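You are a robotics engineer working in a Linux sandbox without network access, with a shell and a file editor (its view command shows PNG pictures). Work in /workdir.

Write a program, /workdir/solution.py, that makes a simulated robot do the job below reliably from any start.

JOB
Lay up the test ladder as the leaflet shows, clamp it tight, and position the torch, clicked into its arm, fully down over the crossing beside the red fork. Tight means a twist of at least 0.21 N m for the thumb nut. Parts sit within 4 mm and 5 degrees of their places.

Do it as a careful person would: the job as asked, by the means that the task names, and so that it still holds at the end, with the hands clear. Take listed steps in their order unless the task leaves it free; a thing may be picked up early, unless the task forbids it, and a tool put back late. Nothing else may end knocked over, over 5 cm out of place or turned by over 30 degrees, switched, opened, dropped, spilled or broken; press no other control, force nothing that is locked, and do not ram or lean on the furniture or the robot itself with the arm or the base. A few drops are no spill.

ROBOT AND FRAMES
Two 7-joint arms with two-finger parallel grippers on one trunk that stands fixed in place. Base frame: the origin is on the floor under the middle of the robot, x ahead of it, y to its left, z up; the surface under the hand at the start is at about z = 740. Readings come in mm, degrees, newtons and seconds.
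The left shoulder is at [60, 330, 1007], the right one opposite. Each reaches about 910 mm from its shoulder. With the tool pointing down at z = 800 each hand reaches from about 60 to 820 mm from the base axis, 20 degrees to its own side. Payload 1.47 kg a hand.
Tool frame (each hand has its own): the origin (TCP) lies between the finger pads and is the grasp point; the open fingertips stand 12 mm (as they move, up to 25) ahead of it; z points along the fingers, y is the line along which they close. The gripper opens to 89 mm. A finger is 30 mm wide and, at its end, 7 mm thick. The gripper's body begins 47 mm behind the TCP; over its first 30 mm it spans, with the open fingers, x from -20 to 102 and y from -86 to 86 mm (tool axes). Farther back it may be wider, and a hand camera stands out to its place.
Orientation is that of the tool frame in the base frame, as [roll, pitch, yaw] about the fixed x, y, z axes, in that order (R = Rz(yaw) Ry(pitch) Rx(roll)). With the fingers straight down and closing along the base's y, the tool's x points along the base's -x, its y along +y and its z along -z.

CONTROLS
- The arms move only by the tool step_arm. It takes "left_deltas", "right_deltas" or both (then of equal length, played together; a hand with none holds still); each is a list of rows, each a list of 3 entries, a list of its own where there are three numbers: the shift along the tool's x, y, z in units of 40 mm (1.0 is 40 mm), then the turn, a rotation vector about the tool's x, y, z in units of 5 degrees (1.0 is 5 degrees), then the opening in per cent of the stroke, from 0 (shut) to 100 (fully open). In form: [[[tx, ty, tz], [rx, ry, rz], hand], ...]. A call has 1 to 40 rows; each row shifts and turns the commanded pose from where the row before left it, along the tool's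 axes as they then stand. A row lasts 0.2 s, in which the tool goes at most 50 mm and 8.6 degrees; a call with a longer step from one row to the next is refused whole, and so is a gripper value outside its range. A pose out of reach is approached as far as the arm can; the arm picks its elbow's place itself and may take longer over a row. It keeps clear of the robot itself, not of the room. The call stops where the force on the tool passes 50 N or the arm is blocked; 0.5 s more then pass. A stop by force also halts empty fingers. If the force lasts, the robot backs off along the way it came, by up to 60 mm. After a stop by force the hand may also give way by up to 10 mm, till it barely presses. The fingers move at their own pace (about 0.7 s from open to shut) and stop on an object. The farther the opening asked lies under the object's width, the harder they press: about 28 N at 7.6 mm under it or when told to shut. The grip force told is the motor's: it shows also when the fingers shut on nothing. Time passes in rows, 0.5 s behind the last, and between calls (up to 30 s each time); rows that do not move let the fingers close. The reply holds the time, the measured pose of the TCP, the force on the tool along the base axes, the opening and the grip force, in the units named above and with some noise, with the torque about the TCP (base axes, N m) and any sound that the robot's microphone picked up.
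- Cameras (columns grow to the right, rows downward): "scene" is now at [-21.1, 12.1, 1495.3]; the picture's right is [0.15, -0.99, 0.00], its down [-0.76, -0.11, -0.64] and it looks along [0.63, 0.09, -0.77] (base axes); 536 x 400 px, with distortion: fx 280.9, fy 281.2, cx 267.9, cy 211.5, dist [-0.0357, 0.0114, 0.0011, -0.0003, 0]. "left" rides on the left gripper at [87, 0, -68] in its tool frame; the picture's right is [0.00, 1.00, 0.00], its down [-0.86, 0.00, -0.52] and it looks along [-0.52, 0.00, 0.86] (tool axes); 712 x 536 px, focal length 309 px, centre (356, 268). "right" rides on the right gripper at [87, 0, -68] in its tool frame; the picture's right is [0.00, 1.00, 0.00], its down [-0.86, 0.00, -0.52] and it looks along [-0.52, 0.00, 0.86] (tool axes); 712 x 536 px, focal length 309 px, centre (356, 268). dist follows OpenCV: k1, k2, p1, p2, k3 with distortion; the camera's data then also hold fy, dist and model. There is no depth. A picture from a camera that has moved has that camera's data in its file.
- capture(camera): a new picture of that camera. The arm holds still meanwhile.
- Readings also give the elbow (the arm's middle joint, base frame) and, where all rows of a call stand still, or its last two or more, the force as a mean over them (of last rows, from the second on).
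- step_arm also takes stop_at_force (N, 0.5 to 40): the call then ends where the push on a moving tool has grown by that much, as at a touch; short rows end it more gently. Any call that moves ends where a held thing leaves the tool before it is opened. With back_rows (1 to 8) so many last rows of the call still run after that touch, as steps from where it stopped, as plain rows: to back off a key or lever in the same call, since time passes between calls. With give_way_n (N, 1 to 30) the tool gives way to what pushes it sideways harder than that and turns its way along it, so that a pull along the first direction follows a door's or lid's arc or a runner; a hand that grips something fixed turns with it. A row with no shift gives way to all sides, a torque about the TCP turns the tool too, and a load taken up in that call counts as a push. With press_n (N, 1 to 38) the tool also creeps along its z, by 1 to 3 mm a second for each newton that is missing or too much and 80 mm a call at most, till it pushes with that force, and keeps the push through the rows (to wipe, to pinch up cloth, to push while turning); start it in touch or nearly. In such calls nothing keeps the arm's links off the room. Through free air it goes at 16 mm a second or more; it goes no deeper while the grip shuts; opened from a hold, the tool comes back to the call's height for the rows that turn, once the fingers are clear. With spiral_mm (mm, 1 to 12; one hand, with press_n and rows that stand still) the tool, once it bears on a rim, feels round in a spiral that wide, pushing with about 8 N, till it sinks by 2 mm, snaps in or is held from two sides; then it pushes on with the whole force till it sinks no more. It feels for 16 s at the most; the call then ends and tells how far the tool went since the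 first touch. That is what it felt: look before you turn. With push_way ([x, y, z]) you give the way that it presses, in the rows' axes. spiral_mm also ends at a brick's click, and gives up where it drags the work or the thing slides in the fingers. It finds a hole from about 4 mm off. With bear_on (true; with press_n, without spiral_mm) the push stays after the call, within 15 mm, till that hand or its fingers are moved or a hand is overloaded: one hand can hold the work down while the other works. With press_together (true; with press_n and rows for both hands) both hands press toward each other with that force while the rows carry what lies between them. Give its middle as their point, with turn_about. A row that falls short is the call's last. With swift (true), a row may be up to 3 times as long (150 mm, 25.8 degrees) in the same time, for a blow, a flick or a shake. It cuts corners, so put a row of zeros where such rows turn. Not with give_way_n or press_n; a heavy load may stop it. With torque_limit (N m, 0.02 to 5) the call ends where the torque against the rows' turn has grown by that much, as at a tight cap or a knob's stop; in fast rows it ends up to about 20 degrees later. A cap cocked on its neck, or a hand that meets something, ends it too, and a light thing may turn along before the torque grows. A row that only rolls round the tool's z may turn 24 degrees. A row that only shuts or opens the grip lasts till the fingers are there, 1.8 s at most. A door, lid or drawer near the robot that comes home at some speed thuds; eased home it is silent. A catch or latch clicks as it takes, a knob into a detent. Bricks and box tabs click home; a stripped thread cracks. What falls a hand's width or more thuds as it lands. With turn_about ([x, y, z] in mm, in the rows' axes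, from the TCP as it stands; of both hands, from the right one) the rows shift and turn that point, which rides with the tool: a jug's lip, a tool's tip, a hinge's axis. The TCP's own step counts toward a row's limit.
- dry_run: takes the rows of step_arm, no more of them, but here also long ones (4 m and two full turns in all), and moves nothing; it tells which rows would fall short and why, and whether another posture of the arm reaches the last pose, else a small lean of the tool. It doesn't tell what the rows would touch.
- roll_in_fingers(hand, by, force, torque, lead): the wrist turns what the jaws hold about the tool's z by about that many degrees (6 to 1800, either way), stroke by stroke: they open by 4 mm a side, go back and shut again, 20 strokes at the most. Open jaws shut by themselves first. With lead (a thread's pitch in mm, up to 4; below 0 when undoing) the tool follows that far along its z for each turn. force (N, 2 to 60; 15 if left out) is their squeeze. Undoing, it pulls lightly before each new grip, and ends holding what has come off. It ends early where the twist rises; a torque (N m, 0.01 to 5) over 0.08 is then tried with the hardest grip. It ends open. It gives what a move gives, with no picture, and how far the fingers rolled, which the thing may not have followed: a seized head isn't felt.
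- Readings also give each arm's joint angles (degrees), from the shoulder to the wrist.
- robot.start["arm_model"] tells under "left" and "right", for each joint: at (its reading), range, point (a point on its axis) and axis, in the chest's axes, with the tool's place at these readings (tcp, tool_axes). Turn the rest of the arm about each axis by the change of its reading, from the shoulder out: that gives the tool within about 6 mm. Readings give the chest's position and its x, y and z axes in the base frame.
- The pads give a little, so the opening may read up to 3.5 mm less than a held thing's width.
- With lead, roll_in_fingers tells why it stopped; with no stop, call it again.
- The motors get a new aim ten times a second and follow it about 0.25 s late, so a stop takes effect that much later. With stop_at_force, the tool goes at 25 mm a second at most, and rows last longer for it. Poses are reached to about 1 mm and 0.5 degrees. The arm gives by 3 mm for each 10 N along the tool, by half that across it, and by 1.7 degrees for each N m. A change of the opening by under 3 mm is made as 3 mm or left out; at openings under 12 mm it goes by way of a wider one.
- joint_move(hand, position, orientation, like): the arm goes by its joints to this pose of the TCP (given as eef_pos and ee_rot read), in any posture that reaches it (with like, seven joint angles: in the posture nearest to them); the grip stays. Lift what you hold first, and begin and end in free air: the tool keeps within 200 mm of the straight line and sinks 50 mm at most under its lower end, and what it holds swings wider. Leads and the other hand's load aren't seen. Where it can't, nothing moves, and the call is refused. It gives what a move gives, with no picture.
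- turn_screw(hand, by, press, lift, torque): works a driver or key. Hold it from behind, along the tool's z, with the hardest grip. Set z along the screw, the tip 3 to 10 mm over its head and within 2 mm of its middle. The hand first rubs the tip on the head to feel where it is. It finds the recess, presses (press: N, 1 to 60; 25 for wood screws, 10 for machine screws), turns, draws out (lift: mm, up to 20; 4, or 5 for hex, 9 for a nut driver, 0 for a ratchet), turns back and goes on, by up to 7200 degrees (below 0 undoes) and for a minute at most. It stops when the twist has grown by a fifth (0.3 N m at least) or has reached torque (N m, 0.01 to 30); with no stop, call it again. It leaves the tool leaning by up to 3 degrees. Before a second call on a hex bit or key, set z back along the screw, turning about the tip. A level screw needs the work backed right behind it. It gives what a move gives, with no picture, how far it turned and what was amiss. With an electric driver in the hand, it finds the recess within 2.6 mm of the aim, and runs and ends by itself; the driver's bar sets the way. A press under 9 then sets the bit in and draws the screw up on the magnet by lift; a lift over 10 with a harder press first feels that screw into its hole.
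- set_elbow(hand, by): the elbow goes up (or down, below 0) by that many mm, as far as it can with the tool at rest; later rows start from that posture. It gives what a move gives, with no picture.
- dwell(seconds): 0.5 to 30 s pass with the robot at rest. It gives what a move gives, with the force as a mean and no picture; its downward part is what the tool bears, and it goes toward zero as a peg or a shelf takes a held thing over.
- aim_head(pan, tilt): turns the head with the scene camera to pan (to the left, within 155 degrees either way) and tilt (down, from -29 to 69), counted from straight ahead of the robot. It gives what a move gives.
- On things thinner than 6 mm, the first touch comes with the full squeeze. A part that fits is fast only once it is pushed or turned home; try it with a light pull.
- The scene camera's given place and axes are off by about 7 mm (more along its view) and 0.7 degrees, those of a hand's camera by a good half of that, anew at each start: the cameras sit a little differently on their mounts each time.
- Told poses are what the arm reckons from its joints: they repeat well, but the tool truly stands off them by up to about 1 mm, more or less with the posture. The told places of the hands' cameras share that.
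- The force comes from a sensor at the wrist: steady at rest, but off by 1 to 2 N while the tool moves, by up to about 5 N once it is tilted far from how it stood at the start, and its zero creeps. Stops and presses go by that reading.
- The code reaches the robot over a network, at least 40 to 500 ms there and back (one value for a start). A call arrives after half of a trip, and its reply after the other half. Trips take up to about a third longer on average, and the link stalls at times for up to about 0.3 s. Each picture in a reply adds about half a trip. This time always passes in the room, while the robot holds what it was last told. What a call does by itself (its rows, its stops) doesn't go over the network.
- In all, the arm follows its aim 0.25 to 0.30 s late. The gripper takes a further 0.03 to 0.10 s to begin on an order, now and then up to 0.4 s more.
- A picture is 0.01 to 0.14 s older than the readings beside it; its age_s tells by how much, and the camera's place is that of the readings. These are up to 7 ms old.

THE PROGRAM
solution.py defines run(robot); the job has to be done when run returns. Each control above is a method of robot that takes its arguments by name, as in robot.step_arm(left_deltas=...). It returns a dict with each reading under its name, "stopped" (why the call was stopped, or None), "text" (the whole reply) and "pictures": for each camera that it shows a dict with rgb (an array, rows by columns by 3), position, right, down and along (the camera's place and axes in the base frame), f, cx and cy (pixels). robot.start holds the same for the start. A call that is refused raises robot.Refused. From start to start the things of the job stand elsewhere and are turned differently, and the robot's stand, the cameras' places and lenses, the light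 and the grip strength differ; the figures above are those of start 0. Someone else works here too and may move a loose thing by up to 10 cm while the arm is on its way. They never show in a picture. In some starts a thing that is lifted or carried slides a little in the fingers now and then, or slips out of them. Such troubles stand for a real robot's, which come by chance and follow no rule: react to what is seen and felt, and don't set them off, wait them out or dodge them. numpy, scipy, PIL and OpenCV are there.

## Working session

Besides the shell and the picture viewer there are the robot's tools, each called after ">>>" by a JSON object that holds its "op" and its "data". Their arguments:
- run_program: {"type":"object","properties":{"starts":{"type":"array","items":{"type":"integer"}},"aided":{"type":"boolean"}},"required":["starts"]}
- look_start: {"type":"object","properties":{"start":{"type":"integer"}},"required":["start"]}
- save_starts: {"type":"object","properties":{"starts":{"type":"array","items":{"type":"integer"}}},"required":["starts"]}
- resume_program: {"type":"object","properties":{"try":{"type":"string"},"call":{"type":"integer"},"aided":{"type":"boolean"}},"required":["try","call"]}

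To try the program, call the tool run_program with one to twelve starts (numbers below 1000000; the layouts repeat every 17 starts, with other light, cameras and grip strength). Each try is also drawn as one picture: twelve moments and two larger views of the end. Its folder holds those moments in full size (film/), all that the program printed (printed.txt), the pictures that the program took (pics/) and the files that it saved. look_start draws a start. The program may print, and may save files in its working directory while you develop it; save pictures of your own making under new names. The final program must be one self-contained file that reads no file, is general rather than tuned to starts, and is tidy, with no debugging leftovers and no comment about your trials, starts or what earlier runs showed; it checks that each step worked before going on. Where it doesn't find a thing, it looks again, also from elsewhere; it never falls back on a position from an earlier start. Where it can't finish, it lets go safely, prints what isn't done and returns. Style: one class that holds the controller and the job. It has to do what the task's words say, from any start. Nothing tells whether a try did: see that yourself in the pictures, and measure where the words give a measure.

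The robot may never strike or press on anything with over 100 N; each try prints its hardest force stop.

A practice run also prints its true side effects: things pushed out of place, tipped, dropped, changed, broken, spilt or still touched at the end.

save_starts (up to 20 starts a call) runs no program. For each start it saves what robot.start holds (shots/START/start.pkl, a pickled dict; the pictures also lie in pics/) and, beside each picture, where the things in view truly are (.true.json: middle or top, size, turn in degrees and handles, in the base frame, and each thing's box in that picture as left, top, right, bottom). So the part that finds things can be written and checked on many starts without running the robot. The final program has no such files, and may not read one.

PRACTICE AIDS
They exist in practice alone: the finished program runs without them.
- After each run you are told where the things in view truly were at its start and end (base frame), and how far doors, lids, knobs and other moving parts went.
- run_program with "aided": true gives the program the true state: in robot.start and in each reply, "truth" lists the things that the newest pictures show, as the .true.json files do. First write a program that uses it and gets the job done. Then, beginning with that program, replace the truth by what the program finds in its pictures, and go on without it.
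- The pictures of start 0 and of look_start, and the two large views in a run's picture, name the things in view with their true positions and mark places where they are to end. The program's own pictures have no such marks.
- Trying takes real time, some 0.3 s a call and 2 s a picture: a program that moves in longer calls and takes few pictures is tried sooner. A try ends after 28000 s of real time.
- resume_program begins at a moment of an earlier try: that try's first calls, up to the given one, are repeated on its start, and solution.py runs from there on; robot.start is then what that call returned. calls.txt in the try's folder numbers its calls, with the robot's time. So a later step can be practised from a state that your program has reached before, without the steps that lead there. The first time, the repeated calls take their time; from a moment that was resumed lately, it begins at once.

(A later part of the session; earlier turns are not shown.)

```bash
cd /workdir && cat src/b1_view.py src/b2_colour.py src/c_move.py
```

```text
# ---------------------------------------------------------------- pictures

def make_view(picture):
    told = np.eye(4)
    told[:3] = np.column_stack([picture[key] for key in ("right", "down", "along", "position")])
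    rgb = np.asarray(picture["rgb"])
    lens = np.array([[picture["f"], 0, picture["cx"]], [0, picture.get("fy", picture["f"]), picture["cy"]], [0, 0, 1]])
    if picture.get("dist") is not None:
        rgb = cv2.undistort(rgb, lens, np.asarray(picture["dist"], float))
    return Record(rgb=rgb, told=told, pose=told, focal=np.diag(lens)[:2], centre=lens[:2, 2] - 0.5, maps={})


def project(view, points):
    """Pixels and depths of points."""
    local = (points - view.pose[:3, 3]) @ view.pose[:3, :3]
    return local[..., :2] / np.maximum(local[..., 2:], 1.0) * view.focal + view.centre, local[..., 2]


def rays_through(view, pixels):
    """Rays of depth one."""
    flat = (pixels - view.centre) / view.focal
    return np.concatenate([flat, np.ones_like(flat[..., :1])], -1) @ view.pose[:3, :3].T


def at_height(view, pixels, height):
    rays = rays_through(view, pixels)
    return view.pose[:3, 3] + rays * ((height - view.pose[2, 3]) / np.minimum(rays[..., 2], -1e-3))[..., None]


def sample(image, pixels, outside=0, blend=True):
    """The image's values at a two-dimensional array of pixels."""
    return cv2.remap(image, np.clip(pixels, -9e3, 9e3).astype(np.float32), None,
                     cv2.INTER_LINEAR if blend else cv2.INTER_NEAREST, borderValue=[outside] * 4)


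def render(view, solids):
    """Depth and tint of the solids in this view, at half its size."""
    height, width = view.rgb.shape[0] // 2, view.rgb.shape[1] // 2
    rays = rays_through(view, np.dstack(np.meshgrid(np.arange(width), np.arange(height))) * 2 + 0.5)
    depth, tint = np.full((height, width), 5e3, np.float32), np.full((height, width), OTHER, np.uint8)
    for solid in solids:
        pixels, depths = project(view, solid.corners)
        left, top = np.clip(pixels.min(0) / 2 - 1, 0, (width, height)).astype(int)
        right, bottom = np.clip(pixels.max(0) / 2 + 2, 0, (width, height)).astype(int)
        if depths.min() < 1 < depths.max():
            left, top, right, bottom = 0, 0, width, height
        window = np.s_[top:bottom, left:right]
        if depths.max() > 1 and depth[window].size:
            hits = hit_depths(view.pose[:3, 3], rays[window].reshape(-1, 3), solid).reshape(depth[window].shape)
            tint[window][hits < depth[window]] = solid.tint
            depth[window] = np.minimum(depth[window], hits)
    return depth, tint


def hide_behind(view, solids):
    """Note in a view what these solids hide."""
    depth, tint = render(view, solids)
    view.tint = np.where(depth < view.depth + 5, tint, view.tint)
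    view.depth = np.minimum(view.depth, cv2.erode(depth, np.ones((3, 3))))


def shades(rgb):
    """Brightness, redness and blueness on a logarithmic scale; the last two are measured against green."""
    red, green, blue = cv2.split(np.log(rgb.astype(np.float32) + 6))
    return green, red - green, blue - green


def outline(view, solids, spacing):
    """Points on the silhouette of convex solids, and the silhouette's outward normals there."""
    points, normals, hulls = [np.zeros((0, 3))], [np.zeros((0, 2))], []
    for solid in solids:
        pixels, depths = project(view, solid.corners)
        if depths.min() < 15:
            continue
        first = cv2.convexHull(pixels.astype(np.float32), returnPoints=False).ravel()
        second = np.roll(first, -1)
        sides = pixels[second] - pixels[first]
        lengths = np.maximum(np.linalg.norm(sides, axis=1), 1e-6)
        outward = sides[:, ::-1] * (1, -1) / lengths[:, None]
        ends = np.cumsum(lengths)
        marks = np.arange(spacing / 2, ends[-1], spacing)
        side = np.searchsorted(ends, marks)
        back = ((ends[side] - marks) / lengths[side])[:, None]
        points.append(solid.corners[second[side]] * (1 - back) + solid.corners[first[side]] * back)
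        normals.append(outward[side])
        hulls.append((outward, dot(outward, pixels[first])))
    points, normals = np.concatenate(points), np.concatenate(normals)
    beyond = project(view, points)[0] + normals
    free = np.ones(len(points), bool)
    for outward, offsets in hulls:
        free &= (beyond @ outward.T - offsets).max(1) > 0.3
    return points[free], normals[free]


def find_edges(view, solids, colour, reach, spacing, slack=2.0):
    """Where the picture shows the unhidden silhouette of the solids, within `reach` pixels of its place."""
    like, mute = likeness(view, colour)
    points, normals = outline(view, solids, spacing)
    pixels, depths = project(view, points)
    if len(points):
        probes = pixels[:, None] + normals[:, None] * np.array([-1.0, 3.0])[:, None]
        open_to_view = sample(view.depth, probes / 2 - 0.25, blend=False).min(1) > depths - 4
        open_to_view &= sample(mute, probes / 2 - 0.25, 1, blend=False)[:, 1] == 0
        points, normals, pixels = points[open_to_view], normals[open_to_view], pixels[open_to_view]
    if not len(points):
        nothing = np.zeros(0)
        return Record(points=points, normals=normals, pixels=pixels, offsets=nothing, strength=nothing,
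                      borne=nothing, due=nothing)
    steps = np.arange(-reach - 4, reach + 5)
    profiles = sample(like, pixels[:, None] + normals[:, None] * steps[:, None]).astype(np.float32) / 255
    kernel = np.array([[0.5, 1, 1, 0, -1, -1, -0.5]], np.float32) / 2.5
    drops = cv2.filter2D(profiles, -1, kernel)[:, 3:-3]
    best = 1 + np.argmax(drops[:, 1:-1] * (1 - 0.35 * (steps[4:-4] / reach) ** 2), 1)
    before, peak, after = (drops[np.arange(len(best)), best + k] for k in (-1, 0, 1))
    offsets = best - reach - 1 + np.clip((after - before) / np.maximum(4 * peak - 2 * before - 2 * after, 1e-3), -1, 1)
    strength = ramp(peak, 0.15, 0.6)
    in_shadow = (colour in ("dark", "black")) * ramp(profiles[:, reach + 1:reach + 8].min(1), 0.3, 0.7)
    return Record(points=points, normals=normals, pixels=pixels + normals * offsets[:, None], offsets=offsets,
                  strength=strength, borne=strength * np.exp(-(offsets / slack) ** 2), due=1 - 0.75 * in_shadow)


def match_jig(view):
    """The jig's rough pose in the base frame by the colours of plate, rail and bench, and how well they match."""
    cell = 6.0
    xs, ys = np.arange(-100, 1200, cell), np.arange(-1100, 1100, cell)
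    pixels = project(view, np.dstack([*np.meshgrid(xs, ys, indexing="ij"), np.full((len(xs), len(ys)), PLATE)]))[0]
    light, red, blue = shades(cv2.blur(view.rgb, (3, 3)))
    layers = np.dstack([0.3 * light, -(red + blue), 0.6 * (blue - red)])
    seen = sample(np.ones_like(light), pixels)[..., None]
    plan = sample(layers - np.median(layers, (0, 1)), pixels) * seen
    grid = np.dstack(np.meshgrid(*[np.arange(-45, 46) * cell] * 2, indexing="ij"))
    best = (-1.0, None)
    for yaw in range(-45, 46, 3):
        x, y = np.moveaxis(grid @ turn(Z, yaw)[:2, :2], 2, 0)
        pattern = np.zeros((*x.shape, 3), np.float32)
        pattern[:] = 0.0, 0.45, 0.05
        pattern[(x > -139) & (x < 91) & (abs(y) < 210)] = 0.12, 0.05, 0.0
        pattern[(x > 118) & (x < 160) & (y > -178) & (y < 202)] = -0.05, 0.15, 0.55
        known = (x > -185) & (x < 200) & (abs(y) < 235)
        pattern = (pattern - pattern[known].mean(0)) * known[..., None]
        scores = cv2.matchTemplate(plan, pattern, cv2.TM_CCORR) / np.sum(pattern ** 2)
        row, column = np.unravel_index(scores.argmax(), scores.shape)
        if scores.max() > best[0]:
            best = float(scores.max()), shift(xs[row + 45], ys[column + 45], 0) @ turn(Z, yaw)
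    return best


def match_leaflet(views):
    """Where behind the jig the leaflet's lower and side edges stand out most from the bench, and how much."""
    rim = [(y, 0, 0, 1) for y in range(-195, 196, 30)]
    rim += [(210 * side, up, -side, 0) for side in (1, -1) for up in range(15, 120, 17)]
    inner, outer = (apply(turn(Y, 30), np.array([(0, y + step * dy, up + step * dz) for y, up, dy, dz in rim]))
                    for step in (7.0, -7.0))
    outer[outer[:, 2] < 0] = outer[outer[:, 2] < 0] * Y - 8 * X
    places, best = np.array([(x, y, BENCH) for x, y in product(range(170, 330, 5), range(-90, 250, 7))]), (0.0, None)
    for yaw in range(-16, 17, 2):
        scores = np.zeros(len(places))
        for view in views:
            (paper, seen), (bench, also_seen) = (colour_at(view, "plate", places[:, None] + apply(turn(Z, yaw), points))
                                                 for points in (inner, outer))
            scores += np.sum((paper - bench) * seen * also_seen, 1)
        if scores.max() > best[0]:
            best = scores.max(), shift(*places[scores.argmax()]) @ turn(Z, yaw)
    return best


def colour_balance(view):
    """By how much this picture's shades differ from those of bench and plate in neutral light; None if unseen."""
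    layers = np.dstack(shades(view.rgb[::2, ::2]))
    offsets = np.concatenate([layers[view.tint == tint] - usual for tint, usual in USUAL_SHADES.items()])
    return np.median(offsets, 0) if len(offsets) > 4000 else None


def colour_maps(view):
    """For each colour: how like it each pixel is, and the fixtures that cannot be told from it."""
    light, red, blue = (layer - float(offset) for layer, offset in zip(shades(view.rgb), view.balance))
    on_plate = cv2.resize(view.bare[1], light.shape[::-1], interpolation=cv2.INTER_NEAREST) == GREY
    warmth, square = red + 0.35 * blue, np.ones((3, 3))
    grey = ramp(red, -0.25, -0.15) * ramp(red, 0.14, 0.04) * ramp(blue, -0.65, -0.45) * ramp(blue, 0.15, 0.05)
    relief = cv2.morphologyEx(cv2.GaussianBlur(light, (0, 0), 0.6), cv2.MORPH_GRADIENT, square)
    relief = cv2.erode(cv2.dilate(relief, square), square, iterations=2)
    ribbed = ramp(relief, 0.05, 0.13) * ramp(cv2.dilate(light, square, iterations=2), 4.8, 5.0)
    brass = ramp(0.2 * ramp(light, 5.2, 5.5) - blue, 0.3, 0.6) * ramp(warmth, 0.05, -0.06)
    shade = cv2.morphologyEx(light, cv2.MORPH_CLOSE, np.ones((29, 29))) - light
    return {"plate": (ramp(red + blue, -0.42, -0.14), (GREY, BLUE, RED, DARK, STEEL, OTHER)),
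            "rail": (ramp(blue, -0.1, 0.3), (GREY, BLUE, RED, DARK, STEEL, OTHER)),
            "hole": (ramp(shade, 0.12, 0.55), (GREEN, BLUE, RED, DARK, STEEL, OTHER)),
            "brass": (brass, (OTHER,)),
            "rust": (ramp(red, -0.1, 0.18) * ramp(warmth, -0.12, 0) * ramp(red, 0.6, 0.45), (OTHER,)),
            "dark": (grey * np.where(on_plate, ramp(light, 4.9, 4.45), 1), (DARK, STEEL, OTHER)),
            "silver": (grey * np.where(on_plate, ribbed, 1), (DARK, STEEL, OTHER)),
            "blue": (ramp(blue, -0.03, 0.25), (BLUE, OTHER)),
            "red": (np.maximum(ramp(warmth, 0.15, 0.5), brass), (RED,)),
            "black": (ramp(light, 4.75, 4.35) * ramp(abs(blue + 0.1), 0.45, 0.3) * ramp(red, 0.3, 0.15), (DARK, OTHER))}


def likeness(view, colour):
    """How like this colour each pixel is, and a half-size map of where known things make that meaningless."""
    if not view.maps:
        view.maps = {name: ((255 * like).astype(np.uint8), np.isin(np.arange(256), tints).astype(np.uint8))
                     for name, (like, tints) in colour_maps(view).items()}
    like, mute = view.maps[colour]
    return like, cv2.LUT(view.tint, mute)


def colour_at(view, colour, points):
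    """How like the colour the view shows a two-dimensional array of points, and which of them it tells about."""
    like, mute = likeness(view, colour)
    pixels, depths = project(view, points)
    seen = (sample(view.depth, pixels / 2 - 0.25, blend=False) > depths - 8) & (depths > 30)
    return sample(like, pixels) / 255, seen & (sample(mute, pixels / 2 - 0.25, 1, blend=False) == 0)


def support(edge_sets):
    """The share of the expected outline that the pictures bear out; little is due where dark borders on shadow."""
    return sum(edges.borne.sum() for edges in edge_sets) / (5 + sum(edges.due.sum() for edges in edge_sets))


def slide(views, kind, pose, span=70):
    """Shift a long part along itself to where it covers most of its colour; also tells how well it is covered."""
    half = int(kind.half)
    line = apply(pose, spine(kind, np.arange(-half - span, half + span + 1)))[None]
    likes, seen = np.array([colour_at(view, kind.colour, line) for view in views])[:, :, 0].transpose(1, 0, 2)
    gains, counts = (np.convolve(values.sum(0), np.ones(2 * half + 1), "valid") for values in ((likes - 0.5) * seen, seen))
    best = int(np.argmax(gains - 0.08 * np.abs(np.arange(-span, span + 1))))
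    return pose @ along(kind, best - span), 0.5 + gains[best] / (counts[best] + 5)


def fit(views, kind, pose, reaches, spread=(15, 15, 15, 30, 30, 30)):
    """Move a part till its outline lies on the edges in the views, searching each of `reaches` (mm) in turn.

    `spread` tells how far it may shift along, and turn about, its own axes. Returns its pose and support.
    """
    moved, found = np.zeros(6), []
    for reach in reaches:
        solids, rows, offsets, weights, found = placed(pose, kind.shown), [], [], [], []
        for view in views:
            scale = view.focal[0] / max(project(view, pose[:3, 3])[1], 60.0)
            edges = find_edges(view, solids, kind.colour, int(np.clip(reach * scale, 3, 24)), kind.grain * scale,
                               max(2.0, 1.3 * scale))
            local = (edges.points - view.pose[:3, 3]) @ view.pose[:3, :3]
            rates = np.column_stack([edges.normals, -dot(edges.normals, local[:, :2] / local[:, 2:])]) * view.focal[0] / local[:, 2:]
            rates = rates @ view.pose[:3, :3].T @ pose[:3, :3]
            rows.append(np.hstack([rates, np.radians(np.cross(apply(np.linalg.inv(pose), edges.points), rates))]))
            offsets.append(edges.offsets)
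            weights.append(np.column_stack([edges.strength, np.full(len(rates), max(0.8, reach * scale / 3))]))
            found.append(edges)
        rows, offsets, (strength, slack) = np.concatenate(rows), np.concatenate(offsets), np.concatenate(weights).T
        step, stiffness = np.zeros(6), 4 / np.square(spread)
        for _ in range(3):
            trust = strength / (1 + ((rows @ step - offsets) / slack) ** 2) / slack ** 2
            step = np.linalg.solve(rows.T * trust @ rows + np.diag(stiffness), rows.T * trust @ offsets - stiffness * moved)
        pose, moved = pose @ shift(*step[:3]) @ turn(step[3:]), moved + step
    return pose, support(found)


def wrong_side_up(views, pose):
    """How much the faces that a nut shows speak against this pose: its top is plain, its underside has a collar."""
    angles, radii = np.meshgrid(np.radians(np.arange(0, 360, 20)), np.arange(6.0, 12.1))
    votes = []
    for view in views:
        facing = dot(unit(view.pose[:3, 3] - pose[:3, 3]), pose[:3, 2])
        face = apply(pose, np.dstack([radii * np.cos(angles), radii * np.sin(angles), 0 * radii + (8.5 if facing > 0 else -5)]))
< truncated lines 266-363 >
...turn None


class LadderJob:
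    """The controller of both arms and the job that they do."""

    def __init__(self, robot):
        self.robot, self.readings = robot, robot.start
        chest = np.array(robot.start["chest position"])
        self.shoulders = {hand: chest + robot.start["arm_model"][hand]["point"][0] for hand in HANDS}
        self.aims = {hand: self.told_pose(hand) for hand in HANDS}
        self.gaps = {hand: STROKE for hand in HANDS}
        self.jig = {hand: np.eye(4) for hand in HANDS}
        self.mounts = {hand: np.eye(4) for hand in HANDS}
        self.balances = {hand: np.zeros(3) for hand in HANDS}
        self.hands, self.parked, self.parts = list(HANDS), set(), []
        self.fixtures, self.stand = fixture_solids(), stand_solids(0, 0)
        self.setting, self.sunk, self.clicked = np.zeros(2), 0.0, False
        self.clues, self.evidence, self.tight, self.inspected = [], [], [], None
        self.begun = self.doubted = False
        self.leaflet = leaflet_solids(shift(195, 75, BENCH), 330)
        self.skins, self.failures, self.load, self.patience = {}, [], None, MOST_SETBACKS

    # ------------------------------------------------------------ moving

    def call(self, control, **arguments):
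        self.readings = getattr(self.robot, control)(**arguments)
        self.clicked |= "snap" in str(self.readings.get("heard"))
        return self.readings["stopped"]

    def told_pose(self, hand):
        """The tool's pose in the base frame."""
        pose = shift(*self.readings[hand + "_eef_pos"])
        pose[:3, :3] = Rotation.from_euler("xyz", self.readings[hand + "_ee_rot"], degrees=True).as_matrix()
        return pose

    def pose(self, hand):
        return np.linalg.inv(self.jig[hand]) @ self.told_pose(hand)

    def aim(self, hand):
        return np.linalg.inv(self.jig[hand]) @ self.aims[hand]

    def down(self, hand):
        """The way down, in the tool's axes."""
        return (-Z @ self.aim(hand)[:3, :3]).tolist()

    def gap(self, hand):
        return self.readings[hand + "_finger_gap"]

    def shoulder(self, hand):
        return apply(np.linalg.inv(self.jig[hand]), self.shoulders[hand])

    def wrist_angle(self, hand):
        """The last joint's angle, counted about the way back along the tool."""
        model = self.robot.start["arm_model"][hand]
        return -self.readings[hand + "_joint angles"][6] * np.sign(np.dot(model["axis"][6], model["tool_axes"][2]))

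    def posture(self, hand, poses):
        """How an arm with its elbow up would stand at these poses, and how near it is to its limits."""
        shoulder = self.shoulder(hand)
        across, along = poses[..., :3, 0], poses[..., :3, 2]
        forearm = behind = poses[..., :3, 3] - 247 * along - shoulder
        for _ in range(4):
            out = unit(forearm - dot(forearm, along)[..., None] * along)
            wrist = behind - 76 * out
            span = np.linalg.norm(wrist, axis=-1, keepdims=True)
            line = wrist / span
            up = unit(Z - line * line[..., 2:])
            bend = np.arccos(np.clip((span ** 2 + 351.2 ** 2 - 297.7 ** 2) / (702.4 * span), -1, 1)) + np.radians(12.75)
            forearm = np.cos(bend) * line - np.sin(bend) * up
        span, elbow = span[..., 0], wrist - 351.2 * forearm
        back, free = -dot(elbow[..., :2], unit(wrist[..., :2])), FENCE - shoulder[1]
        roll = np.degrees(np.arctan2(dot(np.cross(across, out), along), dot(out, across)))
        twist, pitch = angle_between(np.cross(forearm, along), np.cross(up, line)), angle_between(forearm, along)
        strain = np.max([ramp(span, 600, 646), ramp(span, 290, 220), ramp(abs(roll), 120, 166),
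                         ramp(twist, 60, 110), ramp(pitch, 30, 12), ramp(pitch, 130, 160),
                         ramp(back, free - 160, free - 90)], 0)
        return Record(strain=strain, roll=roll, wrist=wrist + shoulder, forearm=forearm)

    def leg(self, hand, start, end, roll, step=38.0):
        """Poses from start to end that keep the last joint, now at `roll`, within its range; and its last angle."""
        lean = swing(start[:3, 2], end[:3, 2])
        spin = turn_vector(np.linalg.inv(lean @ start) @ end)[2]
        wanted = float(self.posture(hand, end).roll)
        if abs(wanted - roll + spin) > 200:
            spin -= 360 * np.sign(wanted - roll + spin)
        lean, shoulder = turn_vector(lean), self.shoulder(hand)[:2]
        track = np.linspace(start[:3, 3], end[:3, 3], 40)
        if np.linalg.norm(end[:2, 3] - start[:2, 3]) > 150:
            radii = np.linspace(*(np.linalg.norm(pose[:2, 3] - shoulder) for pose in (start, end)), 40)
            track[:, :2] = shoulder + unit(track[:, :2] - shoulder) * radii[:, None]
        marks = np.concatenate([[0], np.cumsum(np.linalg.norm(np.diff(track, axis=0), axis=1) + 1e-9)])
        count = int(np.ceil(max(marks[-1] / step, np.hypot(np.linalg.norm(lean), spin) / 6.6, 1)))
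        shares = np.arange(1, count + 1)[:, None] / count
        shares = (shares + shares ** 2 * (3 - 2 * shares)) / 2
        poses = np.tile(np.eye(4), (count, 1, 1))
        poses[:, :3, :3] = (Rotation.from_rotvec(shares * lean, degrees=True).as_matrix() @ start[:3, :3]
                            @ Rotation.from_rotvec(shares * spin * Z, degrees=True).as_matrix())
        poses[:, :3, 3] = np.column_stack([np.interp(shares[:, 0] * marks[-1], marks, line) for line in track.T])
        return poses, wanted

    def path(self, hand, start, stops, step=38.0):
        roll, poses = float(self.posture(hand, start).roll), []
        if np.allclose(start, self.aim(hand), atol=0.01):
            roll += 360 * round((self.wrist_angle(hand) - roll) / 360)
        for stop in stops:
            leg, roll = self.leg(hand, start, stop, roll, step)
            poses, start = poses + list(leg), stop
        return np.array(poses)

    def rows(self, hand, poses):
        steps = np.linalg.inv([self.aim(hand), *poses[:-1]]) @ poses
        opening = float(np.clip(100 * self.gaps[hand] / STROKE, 0, 100))
        return [[(step[:3, 3] / 40).tolist(), (spin / 5).tolist(), opening] for step, spin in zip(steps, turn_vector(steps))]

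    def play(self, hand, poses, **options):
        """Run the tool through these poses; tells why it stopped, if it did."""
        self.parked.discard(hand)
        rows, stopped = self.rows(hand, poses), None
        while rows and not stopped:
            stopped, rows = self.call("step_arm", **{hand + "_deltas": rows[:40]}, **options), rows[40:]
        self.aims[hand] = self.told_pose(hand) if stopped else self.jig[hand] @ poses[-1]
        return stopped

    def settle(self, hand):
        """In free air, take the tool's pose for its aim if the two have come apart; tells by how much they had."""
        miss = np.linalg.inv(self.aims[hand]) @ self.told_pose(hand)
        miss = max(np.linalg.norm(miss[:3, 3]), 1.6 * np.linalg.norm(turn_vector(miss)))
        if miss > 1.6:
            self.aims[hand] = self.told_pose(hand)
        return miss

    def move(self, hand, *stops, step=38.0):
        """Go through free air."""
        stopped = self.play(hand, np.array([*self.path(hand, self.aim(hand), stops, step), stops[-1]]))
        if stopped:
            raise RuntimeError(f"the {hand} hand was stopped: {stopped}")
        if self.settle(hand) > 8:
            raise RuntimeError(f"the {hand} hand fell short of its goal")

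    def raise_elbow(self, hand):
        """Undo the twist that the shoulder gathers from move to move."""
        if abs(self.readings[hand + "_joint angles"][2]) > 30:
            self.call("set_elbow", hand=hand, by=150)
            self.aims[hand] = self.told_pose(hand)

    def feel(self, hand, goal, force=4.5):
        """Go slowly toward the goal till something is touched; tells how far short of it the tool stands."""
        short = np.inf
        for step in (4.0, 2.0, 2.0):
            stopped = self.play(hand, self.path(hand, self.aim(hand), [goal], step), stop_at_force=force)
            if stopped and "as much as was asked" not in stopped:
                raise RuntimeError(f"the {hand} hand was stopped: {stopped}")
            before, short = short, float(np.linalg.norm(self.pose(hand)[:3, 3] - goal[:3, 3]))
            if not stopped or short < 2.5 or short > before - 3:
                break
        return short

    def spiral(self, hand):
        """Push straight down and feel round for a hole or a stud."""
        self.play(hand, np.array([self.aim(hand)] * 4), press_n=9, push_way=self.down(hand), spiral_mm=5)
        self.aims[hand] = self.told_pose(hand)

    def steer(self, hand, goal):
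        """Bring a tool that drags something over the goal, aiming past it by what friction holds it back."""
        for _ in range(5):
            miss = (goal - self.pose(hand))[:2, 3]
            if 0.7 < np.linalg.norm(miss) < 12:
                self.play(hand, np.array([shift(*0.8 * miss, 0) @ self.aim(hand)] * 2))

    def set_gap(self, hand, gap):
        self.gaps[hand] = gap
        self.play(hand, np.array([self.aim(hand)] * 2))

    # ------------------------------------------------------------ keeping clear

    def loose_solids(self, *left_out):
        return [solid for part in self.parts if not any(part is other for other in left_out)
                for solid in placed(part.pose, part.kind.solids)]

    def world(self, *left_out):
        """All known solids but those of the parts left out. A torch that is missing may stand in its holder or ring."""
        solids = self.fixtures + self.stand + self.leaflet + self.loose_solids(*left_out)
        if self.missing(TORCH) and not (self.load and self.load.kind is TORCH):
            solids += placed(IN_HOLDER, TORCH.solids) + placed(ring_pose(*self.setting, self.sunk), TORCH.solids) * self.begun
        return bundle(solids)

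    def hand_points(self, gap):
        gap = round(gap)
        if gap not in self.skins:
            self.skins[gap] = np.concatenate(
                [skin(finger_solids(gap), 4), skin(linkage_solids(gap), 8), skin(HAND_BODY, 14)])
        return self.skins[gap]

    def hand_corners(self, gap):
        return np.concatenate([solid.corners for solid in finger_solids(gap) + linkage_solids(gap) + HAND_BODY])

    def rooms(self, hand, poses, points, world, enough=15.0):
        """Pose by pose, the clearance of these points of the tool and of the wrist."""
        arm = self.posture(hand, poses)
        for pose, wrist, forearm in zip(poses, arm.wrist, arm.forearm):
            balls = np.array([apply(pose, -220 * Z), apply(pose, -255 * Z), wrist, wrist - 70 * forearm, wrist - 140 * forearm])
            yield min(clearance(apply(pose, points), world, enough), clearance(balls, world, 55 + enough) - 55)

    def clear(self, hand, poses, points, world, needed):
        rooms = self.rooms(hand, poses, points, world, max(np.max(needed) + 1, 3))
        return all(room >= need for room, need in zip(rooms, np.broadcast_to(needed, len(poses))))

    def route(self, hand, start, end, gap, world, load=None):
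        """The stops of a clear way between two poses, roomy if can be; or None."""
        return first_of(self.passage(hand, start, end, gap, world, load, growth) for growth in (0.12 if load else 0.07, 0.05))

    def passage(self, hand, start, end, gap, world, load, growth):
        """A low way whose clearance grows at this rate with the distance from its ends. A load stays over the bench."""
        ends, points, margin, front = np.array([start, end]), self.hand_points(gap), 12.0, -np.inf
        if load:
            points = np.concatenate([points, apply(load.held, load.kind.points)])
            margin, front = 14 + 0.07 * load.kind.half, min(*ends[:, 0, 3], -140) - 3
        at_ends = np.array(list(self.rooms(hand, ends, points, world, margin)))
        allowed = max(0.999, self.posture(hand, start).strain + 0.01)

        def passable(*stops):
            poses = self.path(hand, stops[0], stops[1:], 18.0)
            distances = np.linalg.norm(poses[:, None, :3, 3] - ends[:, :3, 3], axis=2)
            needed = np.minimum((at_ends - 1.5 + growth * distances).min(1), margin)
            return (poses[:, 0, 3].min() > front and self.posture(hand, poses).strain.max() <= allowed
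                    and self.clear(hand, poses, points, world, needed))

        if not load and passable(start, end):
            return [end]
        detours = product((30, 60, 100, 140, 190), (0, 60, 130), (0, 70), (0, 70))
        for rise, pull, *backs in sorted(detours, key=lambda detour: np.dot(detour, (1, 0.4, 1.5, 1.5))):
            first, last = (pose @ shift(0, 0, -back) for pose, back in zip(ends, backs))
            high = [first.copy(), last.copy()]
            for stop in high:
                stop[:2, 3] += pull * unit((self.shoulder(hand) - stop[:3, 3])[:2])
                stop[0, 3], stop[2, 3] = max(stop[0, 3], front + 3), max(first[2, 3], last[2, 3]) + rise
            stops = [first] * bool(backs[0]) + high + [last] * bool(backs[1]) + [end]
            if passable(start, *stops):
                return stops
        return explore(start, end, passable)

    def in_reach(self, hand, stops):
        poses = self.path(hand, self.aim(hand), stops)
        poses = poses[np.unique(np.linspace(0, len(poses) - 1, 40).round().astype(int))]
        return "every row is in reach" in self.robot.dry_run(**{hand + "_deltas": self.rows(hand, poses)})

    def way_to(self, hand, goal):
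        """A clear way for the hand and what it holds that the arm can follow, or None."""
        stops = self.route(hand, self.aim(hand), goal, max(self.gap(hand), self.gaps[hand]), self.world(), self.load)
        return stops if stops and self.in_reach(hand, stops) else None

    def travel(self, hand, goal, onward):
        """Go to the goal, from where the tool is to go on to the pose `onward`."""
        self.park(other_hand(hand))
        stops = self.way_to(hand, goal)
        if stops is None:
            self.failures.append((hand, onward))
            raise RuntimeError(f"the {hand} hand has no clear way")
        self.move(hand, *stops)
        self.raise_elbow(hand)

    def park(self, hand):
        """Take an idle hand up and aside, out of the other's way."""
        if hand in self.parked:
            return
        side, shoulder = (1 if hand == "left" else -1), self.shoulder(hand)
        heading = side * max(12.0, np.degrees(np.arctan2(620 - side * shoulder[1], -shoulder[0])))
        goal = shift(*shoulder[:2], 1060) @ turn(Z, heading) @ shift(410, 0, 0) @ turn(Z, 100 * side) @ turn(Y, 180)
        self.gaps[hand] = STROKE if self.gaps[hand] == 0 else self.gaps[hand]
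        stops = self.route(hand, self.aim(hand), goal, self.gaps[hand], self.world())
        self.move(hand, *(stops or [shift(0, 0, 80) @ self.aim(hand), goal]))
        self.raise_elbow(hand)
        self.parked.add(hand)
```

```bash
cd /workdir && sed -n 112,185p src/b2_colour.py; sed -n 1,30p src/c_move.py; cat src/d_look.py src/e_survey.py
```

```text
def wrong_side_up(views, pose):
    """How much the faces that a nut shows speak against this pose: its top is plain, its underside has a collar."""
    angles, radii = np.meshgrid(np.radians(np.arange(0, 360, 20)), np.arange(6.0, 12.1))
    votes = []
    for view in views:
        facing = dot(unit(view.pose[:3, 3] - pose[:3, 3]), pose[:3, 2])
        face = apply(pose, np.dstack([radii * np.cos(angles), radii * np.sin(angles), 0 * radii + (8.5 if facing > 0 else -5)]))
        like, seen = colour_at(view, "brass", face)
        if abs(facing) > 0.6 and np.mean(seen & (like > 0.5)) > 0.6:
            light = shades(sample(view.rgb, project(view, face)[0]))[0]
            steps = np.abs(light[2:] - light[:-2]).max(0)[(seen & (like > 0.5)).mean(0) > 0.7]
            rough = ramp(np.median(steps), 0.06, 0.14) if len(steps) else 0.5
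            votes.append(rough if facing > 0 else 1 - rough)
    return np.mean(votes) if votes else 0.3


def best_views(views, point, count=3):
    """Those views that see the point from near by and from different sides."""
    seeing, chosen = [], []
    for view in views:
        pixel, depth = project(view, point)
        if depth > 40 and sample(view.depth, pixel[None, None] / 2 + NEIGHBOURS, blend=False).mean() > depth - 25:
            seeing.append((depth, view))
    while seeing and len(chosen) < count:
        rays = [point - view.pose[:3, 3] for view in chosen]
        costs = [depth + 4 * max([0] + [35 - angle_between(ray, point - view.pose[:3, 3]) for ray in rays]) for depth, view in seeing]
        chosen.append(seeing.pop(int(np.argmin(costs)))[1])
    return chosen


def ground_plan(lift):
    """Points of a level grid over the bench, this high over bench, plate and rail."""
    xs, ys = np.meshgrid(np.arange(BENCH_X[0] - 15, 340, CELL), np.arange(-660, 660, CELL), indexing="ij")
    return np.dstack([xs, ys, ground_height(xs, ys) + lift])


def colour_plan(views, colour, ground):
    """How like the colour the views show each point of the ground plan; steep, near views count most."""
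    total, weight = np.zeros((2, *ground.shape[:2]), np.float32)
    for view in views:
        like, seen = colour_at(view, colour, ground)
        distances = np.linalg.norm(ground - view.pose[:3, 3], axis=-1)
        share = seen * ((view.pose[2, 3] - ground[..., 2]) / distances) ** 6 * (250 / distances) ** 2
        total += share * like
        weight += share
    return total / (weight + 0.02)


def footprint_peaks(plan, kind, count):
    """Cells and headings at which the part, lying flat, covers most of its colour and stands out from what is beside it."""
    flat = apply(LYING, np.concatenate([skin([solid], 2) for solid in kind.shown]))[:, :2]
    half = int(np.abs(flat).max() / CELL) + 5
    best, headings = np.zeros_like(plan), np.zeros_like(plan)
    for heading in kind.headings:
        cells = np.round(flat @ turn(Z, heading)[:2, :2].T / CELL).astype(int) + half
        inside = np.zeros((2 * half + 1,) * 2, np.float32)
        inside[cells[:, 0], cells[:, 1]] = 1
        beside = cv2.dilate(inside, np.ones((5, 5))) - cv2.dilate(inside, np.ones((3, 3)))
        scores = cv2.filter2D(plan, -1, inside / inside.sum() - 0.7 * beside / beside.sum(), borderType=cv2.BORDER_CONSTANT)
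        headings[scores > best], best = heading, np.maximum(best, scores)
    peaks = np.argwhere((best == cv2.dilate(best, np.ones((5, 5)))) & (best > 0.12))
    return [(tuple(cell), headings[tuple(cell)]) for cell in sorted(peaks, key=lambda cell: -best[tuple(cell)])[:count]]


def blob_peaks(plan, count):
    smooth = cv2.GaussianBlur(plan, (0, 0), 1.5) - 0.8 * cv2.GaussianBlur(plan, (0, 0), 6)
    peaks = np.argwhere((smooth == cv2.dilate(smooth, np.ones((7, 7)))) & (smooth > 0.07))
    return [tuple(cell) for cell in sorted(peaks, key=lambda cell: -smooth[tuple(cell)])[:count]]


def overlap(first, second):
    """The share of the first part that lies where the second is."""
    gaps = cKDTree(apply(second.pose, second.kind.points)).query(apply(first.pose, first.kind.points[::3]), distance_upper_bound=5)[0]
    return np.mean(gaps < 5)


# ---------------------------------------------------------------- the robot at work

def explore(start, end, passable):
    """Stops from start to end, found by growing a tree of passable legs from each; None if the trees never meet."""
    chance, ends, trees = np.random.default_rng(0), np.array([start, end]), ([[start]], [[end]])
    turns = [*ends[:, :3, :3], *((swing(pose[:3, 2], -Z) @ pose)[:3, :3] for pose in ends)]

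    def nearest(tree, pose):
        tips = np.array([way[-1] for way in tree])
        return tree[np.argmin(np.linalg.norm((tips - pose) * (50, 50, 50, 1), axis=(1, 2)))]

    for attempt in range(900):
        tree, target = trees[attempt % 2], np.eye(4)
        target[:3, 3] = chance.uniform(ends[:, :3, 3].min(0) - (220, 150, 0), ends[:, :3, 3].max(0) + (80, 150, 90 + attempt / 2))
        target[:3, :3] = turns[chance.integers(4)]
        way = nearest(tree, target)
        stop, reach = way[-1].copy(), chance.choice((25, 50, 100))
        stop[:3, 3] += reach * unit(target[:3, 3] - stop[:3, 3] if chance.random() < 0.7 else chance.normal(size=3) + Z)
        stop = stop @ turn(turn_vector(np.linalg.inv(stop) @ target), chance.choice((0, 0, 0.25, 1)))
        if passable(way[-1], stop):
            tree.append(way + [stop])
            other = nearest(trees[1 - attempt % 2], stop)
            if passable(stop, other[-1]):
                stops, kept = (tree[-1] + other[::-1])[::-1 if attempt % 2 else 1], [0]
                while kept[-1] < len(stops) - 1:
                    farther = range(len(stops) - 1, kept[-1] + 1, -1)
                    kept.append(next((k for k in farther if passable(stops[kept[-1]], stops[k])), kept[-1] + 1))
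                return [stops[k] for k in kept[1:]]

    # ------------------------------------------------------------ looking

    def look(self, hand):
        view = make_view(self.robot.capture(camera=hand)["pictures"][hand])
        view.hand, view.gap, view.tool = hand, self.gap(hand), self.told_pose(hand)
        return self.prepare(view)

    def prepare(self, view):
        """Give a view its calibrated pose, what the fixtures would look like in it, and its colour balance."""
        to_jig = np.linalg.inv(self.jig[view.hand])
        view.pose = to_jig @ view.told @ self.mounts[view.hand]
        hand = placed(to_jig @ view.tool, finger_solids(view.gap) + linkage_solids(view.gap) + HAND_BODY[:1])
        depth, tint = render(view, self.fixtures + self.stand + self.leaflet + hand)
        view.depth, view.tint = view.bare = cv2.erode(depth, np.ones((3, 3))), tint
        view.maps = {}
        balance = colour_balance(view)
        view.balance = self.balances[view.hand] = self.balances[view.hand] if balance is None else balance
        return view

    def viewpoints(self, hand, target, distance, direction=-Z, insist=1.0, apart_from=(), showing=(), roll=None):
        """Tool poses from which the hand's camera sees the target, the handiest first.

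        The camera should look along `direction`, from another side than the places in `apart_from`, and have the
        points in `showing` in its picture, clear of the fingers.
        """
        here = self.aim(hand)
        turns = np.array([here[:3, :3], *LOOKING_TURNS])[:, None]
        rays = np.array([unit(np.array([-np.tan(back), np.tan(side), 1]))
                         for back, side in product(np.radians([4, 18, 32]), np.radians([0, -22, 22]))])
        sights = np.einsum("tsij,sj->tsi", turns, rays)
        poses = np.tile(np.eye(4), (*sights.shape[:2], 1, 1))
        poses[..., :3, :3], poses[..., :3, 3] = turns, target - distance * sights - turns @ CAMERA
        poses, sights = poses.reshape(-1, 4, 4), sights.reshape(-1, 3)
        arm = self.posture(hand, poses)
        costs = (insist * angle_between(sights, direction) + 0.25 * angle_between(poses[:, :3, 2], -Z) + 30 * arm.strain
                 + 0.04 * np.linalg.norm(poses[:, :3, 3] - here[:3, 3], axis=1)
                 + np.tile(np.abs(rays[:, 1]), len(turns)) * 12)
        if roll is None:
            costs += 0.1 * abs(arm.roll - self.wrist_angle(hand)) + 0.15 * angle_between(poses[:, :3, 2], here[:3, 2])
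        else:
            costs += 0.6 * abs(arm.roll - roll)
        for camera in apart_from:
            costs += 3 * np.maximum(0, 30 - angle_between(sights, target - camera))
        for point in showing:
            seen = (np.einsum("pi,pij->pj", point - poses[:, :3, 3], poses[:, :3, :3]) - CAMERA) @ CAMERA_AXES.T
            right, down = np.abs(seen[:, 0]) / np.abs(seen[:, 2]), seen[:, 1] / np.abs(seen[:, 2])
            costs += 35 * ((right > 1.02) | (down < -0.75) | (down > 0.03 + 0.6 * np.maximum(0, right - 0.35)))
        world, points = self.world(), self.hand_points(max(self.gap(hand), self.gaps[hand]))
        sighted = [part for part in self.parts if np.linalg.norm((part.pose[:3, 3] - target)[:2]) < 30]
        walls = bundle(self.fixtures + self.stand + self.leaflet + self.loose_solids(*sighted))
        for k in np.argsort(costs):
            if arm.strain[k] < 0.9 and poses[k, 2, 3] > 840 and self.clear(hand, poses[k:k + 1], points, world, 14) \
                    and clearance(target - np.outer(np.arange(25, distance, 6), sights[k]), walls, 5) > 2:
                yield poses[k]

    def look_at(self, hand, target, distance, **wishes):
        """Take a picture of the target; None if this hand cannot."""
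        self.park(other_hand(hand))
        for pose in islice(self.viewpoints(hand, np.asarray(target, float), distance, **wishes), 6):
            stops = self.way_to(hand, pose)
            if stops:
                self.move(hand, *stops)
                self.raise_elbow(hand)
                return self.look(hand)
        return None

    def nearest_hands(self, point):
        return sorted(self.hands, key=lambda hand: np.linalg.norm(point - self.shoulder(hand)))

    # ------------------------------------------------------------ the jig and the cameras

    def calibrate(self, hand, views, reaches):
        """Fit the jig's pose and the camera's mount to the plate, the rail and the holes; tells how well they fit."""
        landmarks = [([PLATE_SOLID], "plate", 9, 0.5), ([RAIL_SOLID], "rail", 9, 0.5)]
        landmarks += [(placed(hole, [rod(5.5, (-0.1, 0))]), "hole", 3, 1.0) for hole in HOLES]
        jig = self.jig[hand]
        centre = shift(0, 0, PLATE)
        spread = np.array([30, 30, 2, 0.15, 0.15, 5, 4, 4, 4, 0.4, 0.4, 0.4])

        def settle(values):
            self.jig[hand] = jig @ centre @ shift(*values[:3]) @ turn(values[3:6]) @ np.linalg.inv(centre)
            self.mounts[hand] = shift(*values[6:9]) @ turn(values[9:])
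            for view in views:
                view.pose = np.linalg.inv(self.jig[hand]) @ view.told @ self.mounts[hand]

        def misfits(values):
            settle(values)
            return np.concatenate([weight * edges.strength * dot(project(view, edges.points)[0] - edges.pixels, edges.normals)
                                   for view, edges, weight in found] + [2 * values / spread])

        values = np.concatenate([np.zeros(6), self.mounts[hand][:3, 3], turn_vector(self.mounts[hand])])
        for reach in reaches:
            found = [(view, find_edges(view, solids, colour, reach, spacing), weight)
                     for view in map(self.prepare, views) for solids, colour, spacing, weight in landmarks]
            values = least_squares(misfits, values, loss="soft_l1", f_scale=reach / 6, x_scale=spread, max_nfev=12).x
            settle(values)
        for view in views:
            self.prepare(view)
        return support([edges for _, edges, _ in found])

    def find_jig(self):
        pictures = self.robot.start["pictures"]
        for attempt in range(len(SEARCH_PLACES) + 1):
            views = {name: make_view(picture) for name, picture in pictures.items()}
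            for score, pose in sorted((match_jig(view) for view in views.values()), key=lambda match: -match[0]):
                for hand in sorted(HANDS, key=lambda hand: np.linalg.norm(views[hand].told[:2, 3] - pose[:2, 3])):
                    view = views[hand]
                    view.hand, view.gap, view.tool = hand, self.gap(hand), self.told_pose(hand)
                    self.jig[hand], self.mounts[hand] = pose, np.eye(4)
                    if score > 0.35 and self.calibrate(hand, [view], (14, 9, 5, 3)) > 0.55:
                        self.jig[other_hand(hand)], self.mounts[other_hand(hand)] = self.jig[hand], np.eye(4)
                        return
            if attempt < len(SEARCH_PLACES):
                pictures = self.look_around(*SEARCH_PLACES[attempt])
        raise RuntimeError("the jig was not found")

    def look_around(self, left, right, pan):
        """Pictures of all cameras, with the hands held high at these places across the robot."""
        for hand, across in zip(HANDS, (left, right)):
            self.jig[hand] = np.eye(4)
            self.move(hand, shift(380, across, 1100) @ turn(Z, 60 if hand == "left" else -60) @ turn(Y, 180))
        self.call("aim_head", pan=pan, tilt=52)
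        return {name: self.robot.capture(camera=name)["pictures"][name] for name in ("scene", *HANDS)}

    def calibrate_hands(self):
        """Let each hand that reaches the jig look at it from all round; returns the pictures."""
        centre, views = np.array([-29.0, 0.0, PLATE]), []
        self.hands = [hand for hand in self.nearest_hands(centre)
                      if np.linalg.norm((centre - self.shoulder(hand))[:2]) < 800]
        for hand in self.hands[::-1]:
            side, own = np.sign(self.wrist_angle(hand)), []
            for roll, lean in ((130, 20), (65, 0), (0, 20), (-65, 0), (-130, 20)):
                direction = turn(Z, 1.4 * roll)[:3, :3] @ turn(Y, lean)[:3, :3] @ -Z
                view = self.look_at(hand, centre, 235, direction=direction, insist=0.3, roll=side * roll,
                                    apart_from=[view.pose[:3, 3] for view in own[-1:]])
                own += [view] if view else []
            if len(own) < 3 or self.calibrate(hand, own, (14, 8, 4, 3)) < 0.6:
                self.hands.remove(hand)
            else:
                views += own
        if not self.hands:
            raise RuntimeError("no hand could measure the jig")
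        return views

    def survey(self, places, earlier=()):
        """Look at each place from two sides other than those of the earlier views; returns all the views."""
        views = list(earlier)
        for place in sorted(np.array(places, float), key=lambda place: self.hands.index(self.nearest_hands(place)[0])):
            cameras, count = [view.pose[:3, 3] for view in best_views(earlier, place, 2)], len(views)
            for hand in np.repeat(self.nearest_hands(place), 2).tolist():
                view = len(views) < count + 2 and self.look_at(hand, place, 230, insist=0.6, apart_from=cameras)
                if view:
                    views.append(view)
                    cameras.append(view.pose[:3, 3])
        return views

    def look_across(self, hand, part, tool):
        """A near picture of a part along the line on which the tool closes, to go with the one from the tool."""
        centre, across = part.pose[:3, 3], unit(tool[:3, 1] * (1, 1, 0))
        across *= np.copysign(0.7, dot(across, centre - self.shoulder(hand)))
        return self.look_at(hand, centre, 150 + part.kind.half / 2, direction=across - Z, insist=0.8,
                            apart_from=[apply(tool, CAMERA - HOVER * Z)],
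                            showing=apply(part.pose, spine(part.kind, (-part.kind.half, part.kind.half))))
```

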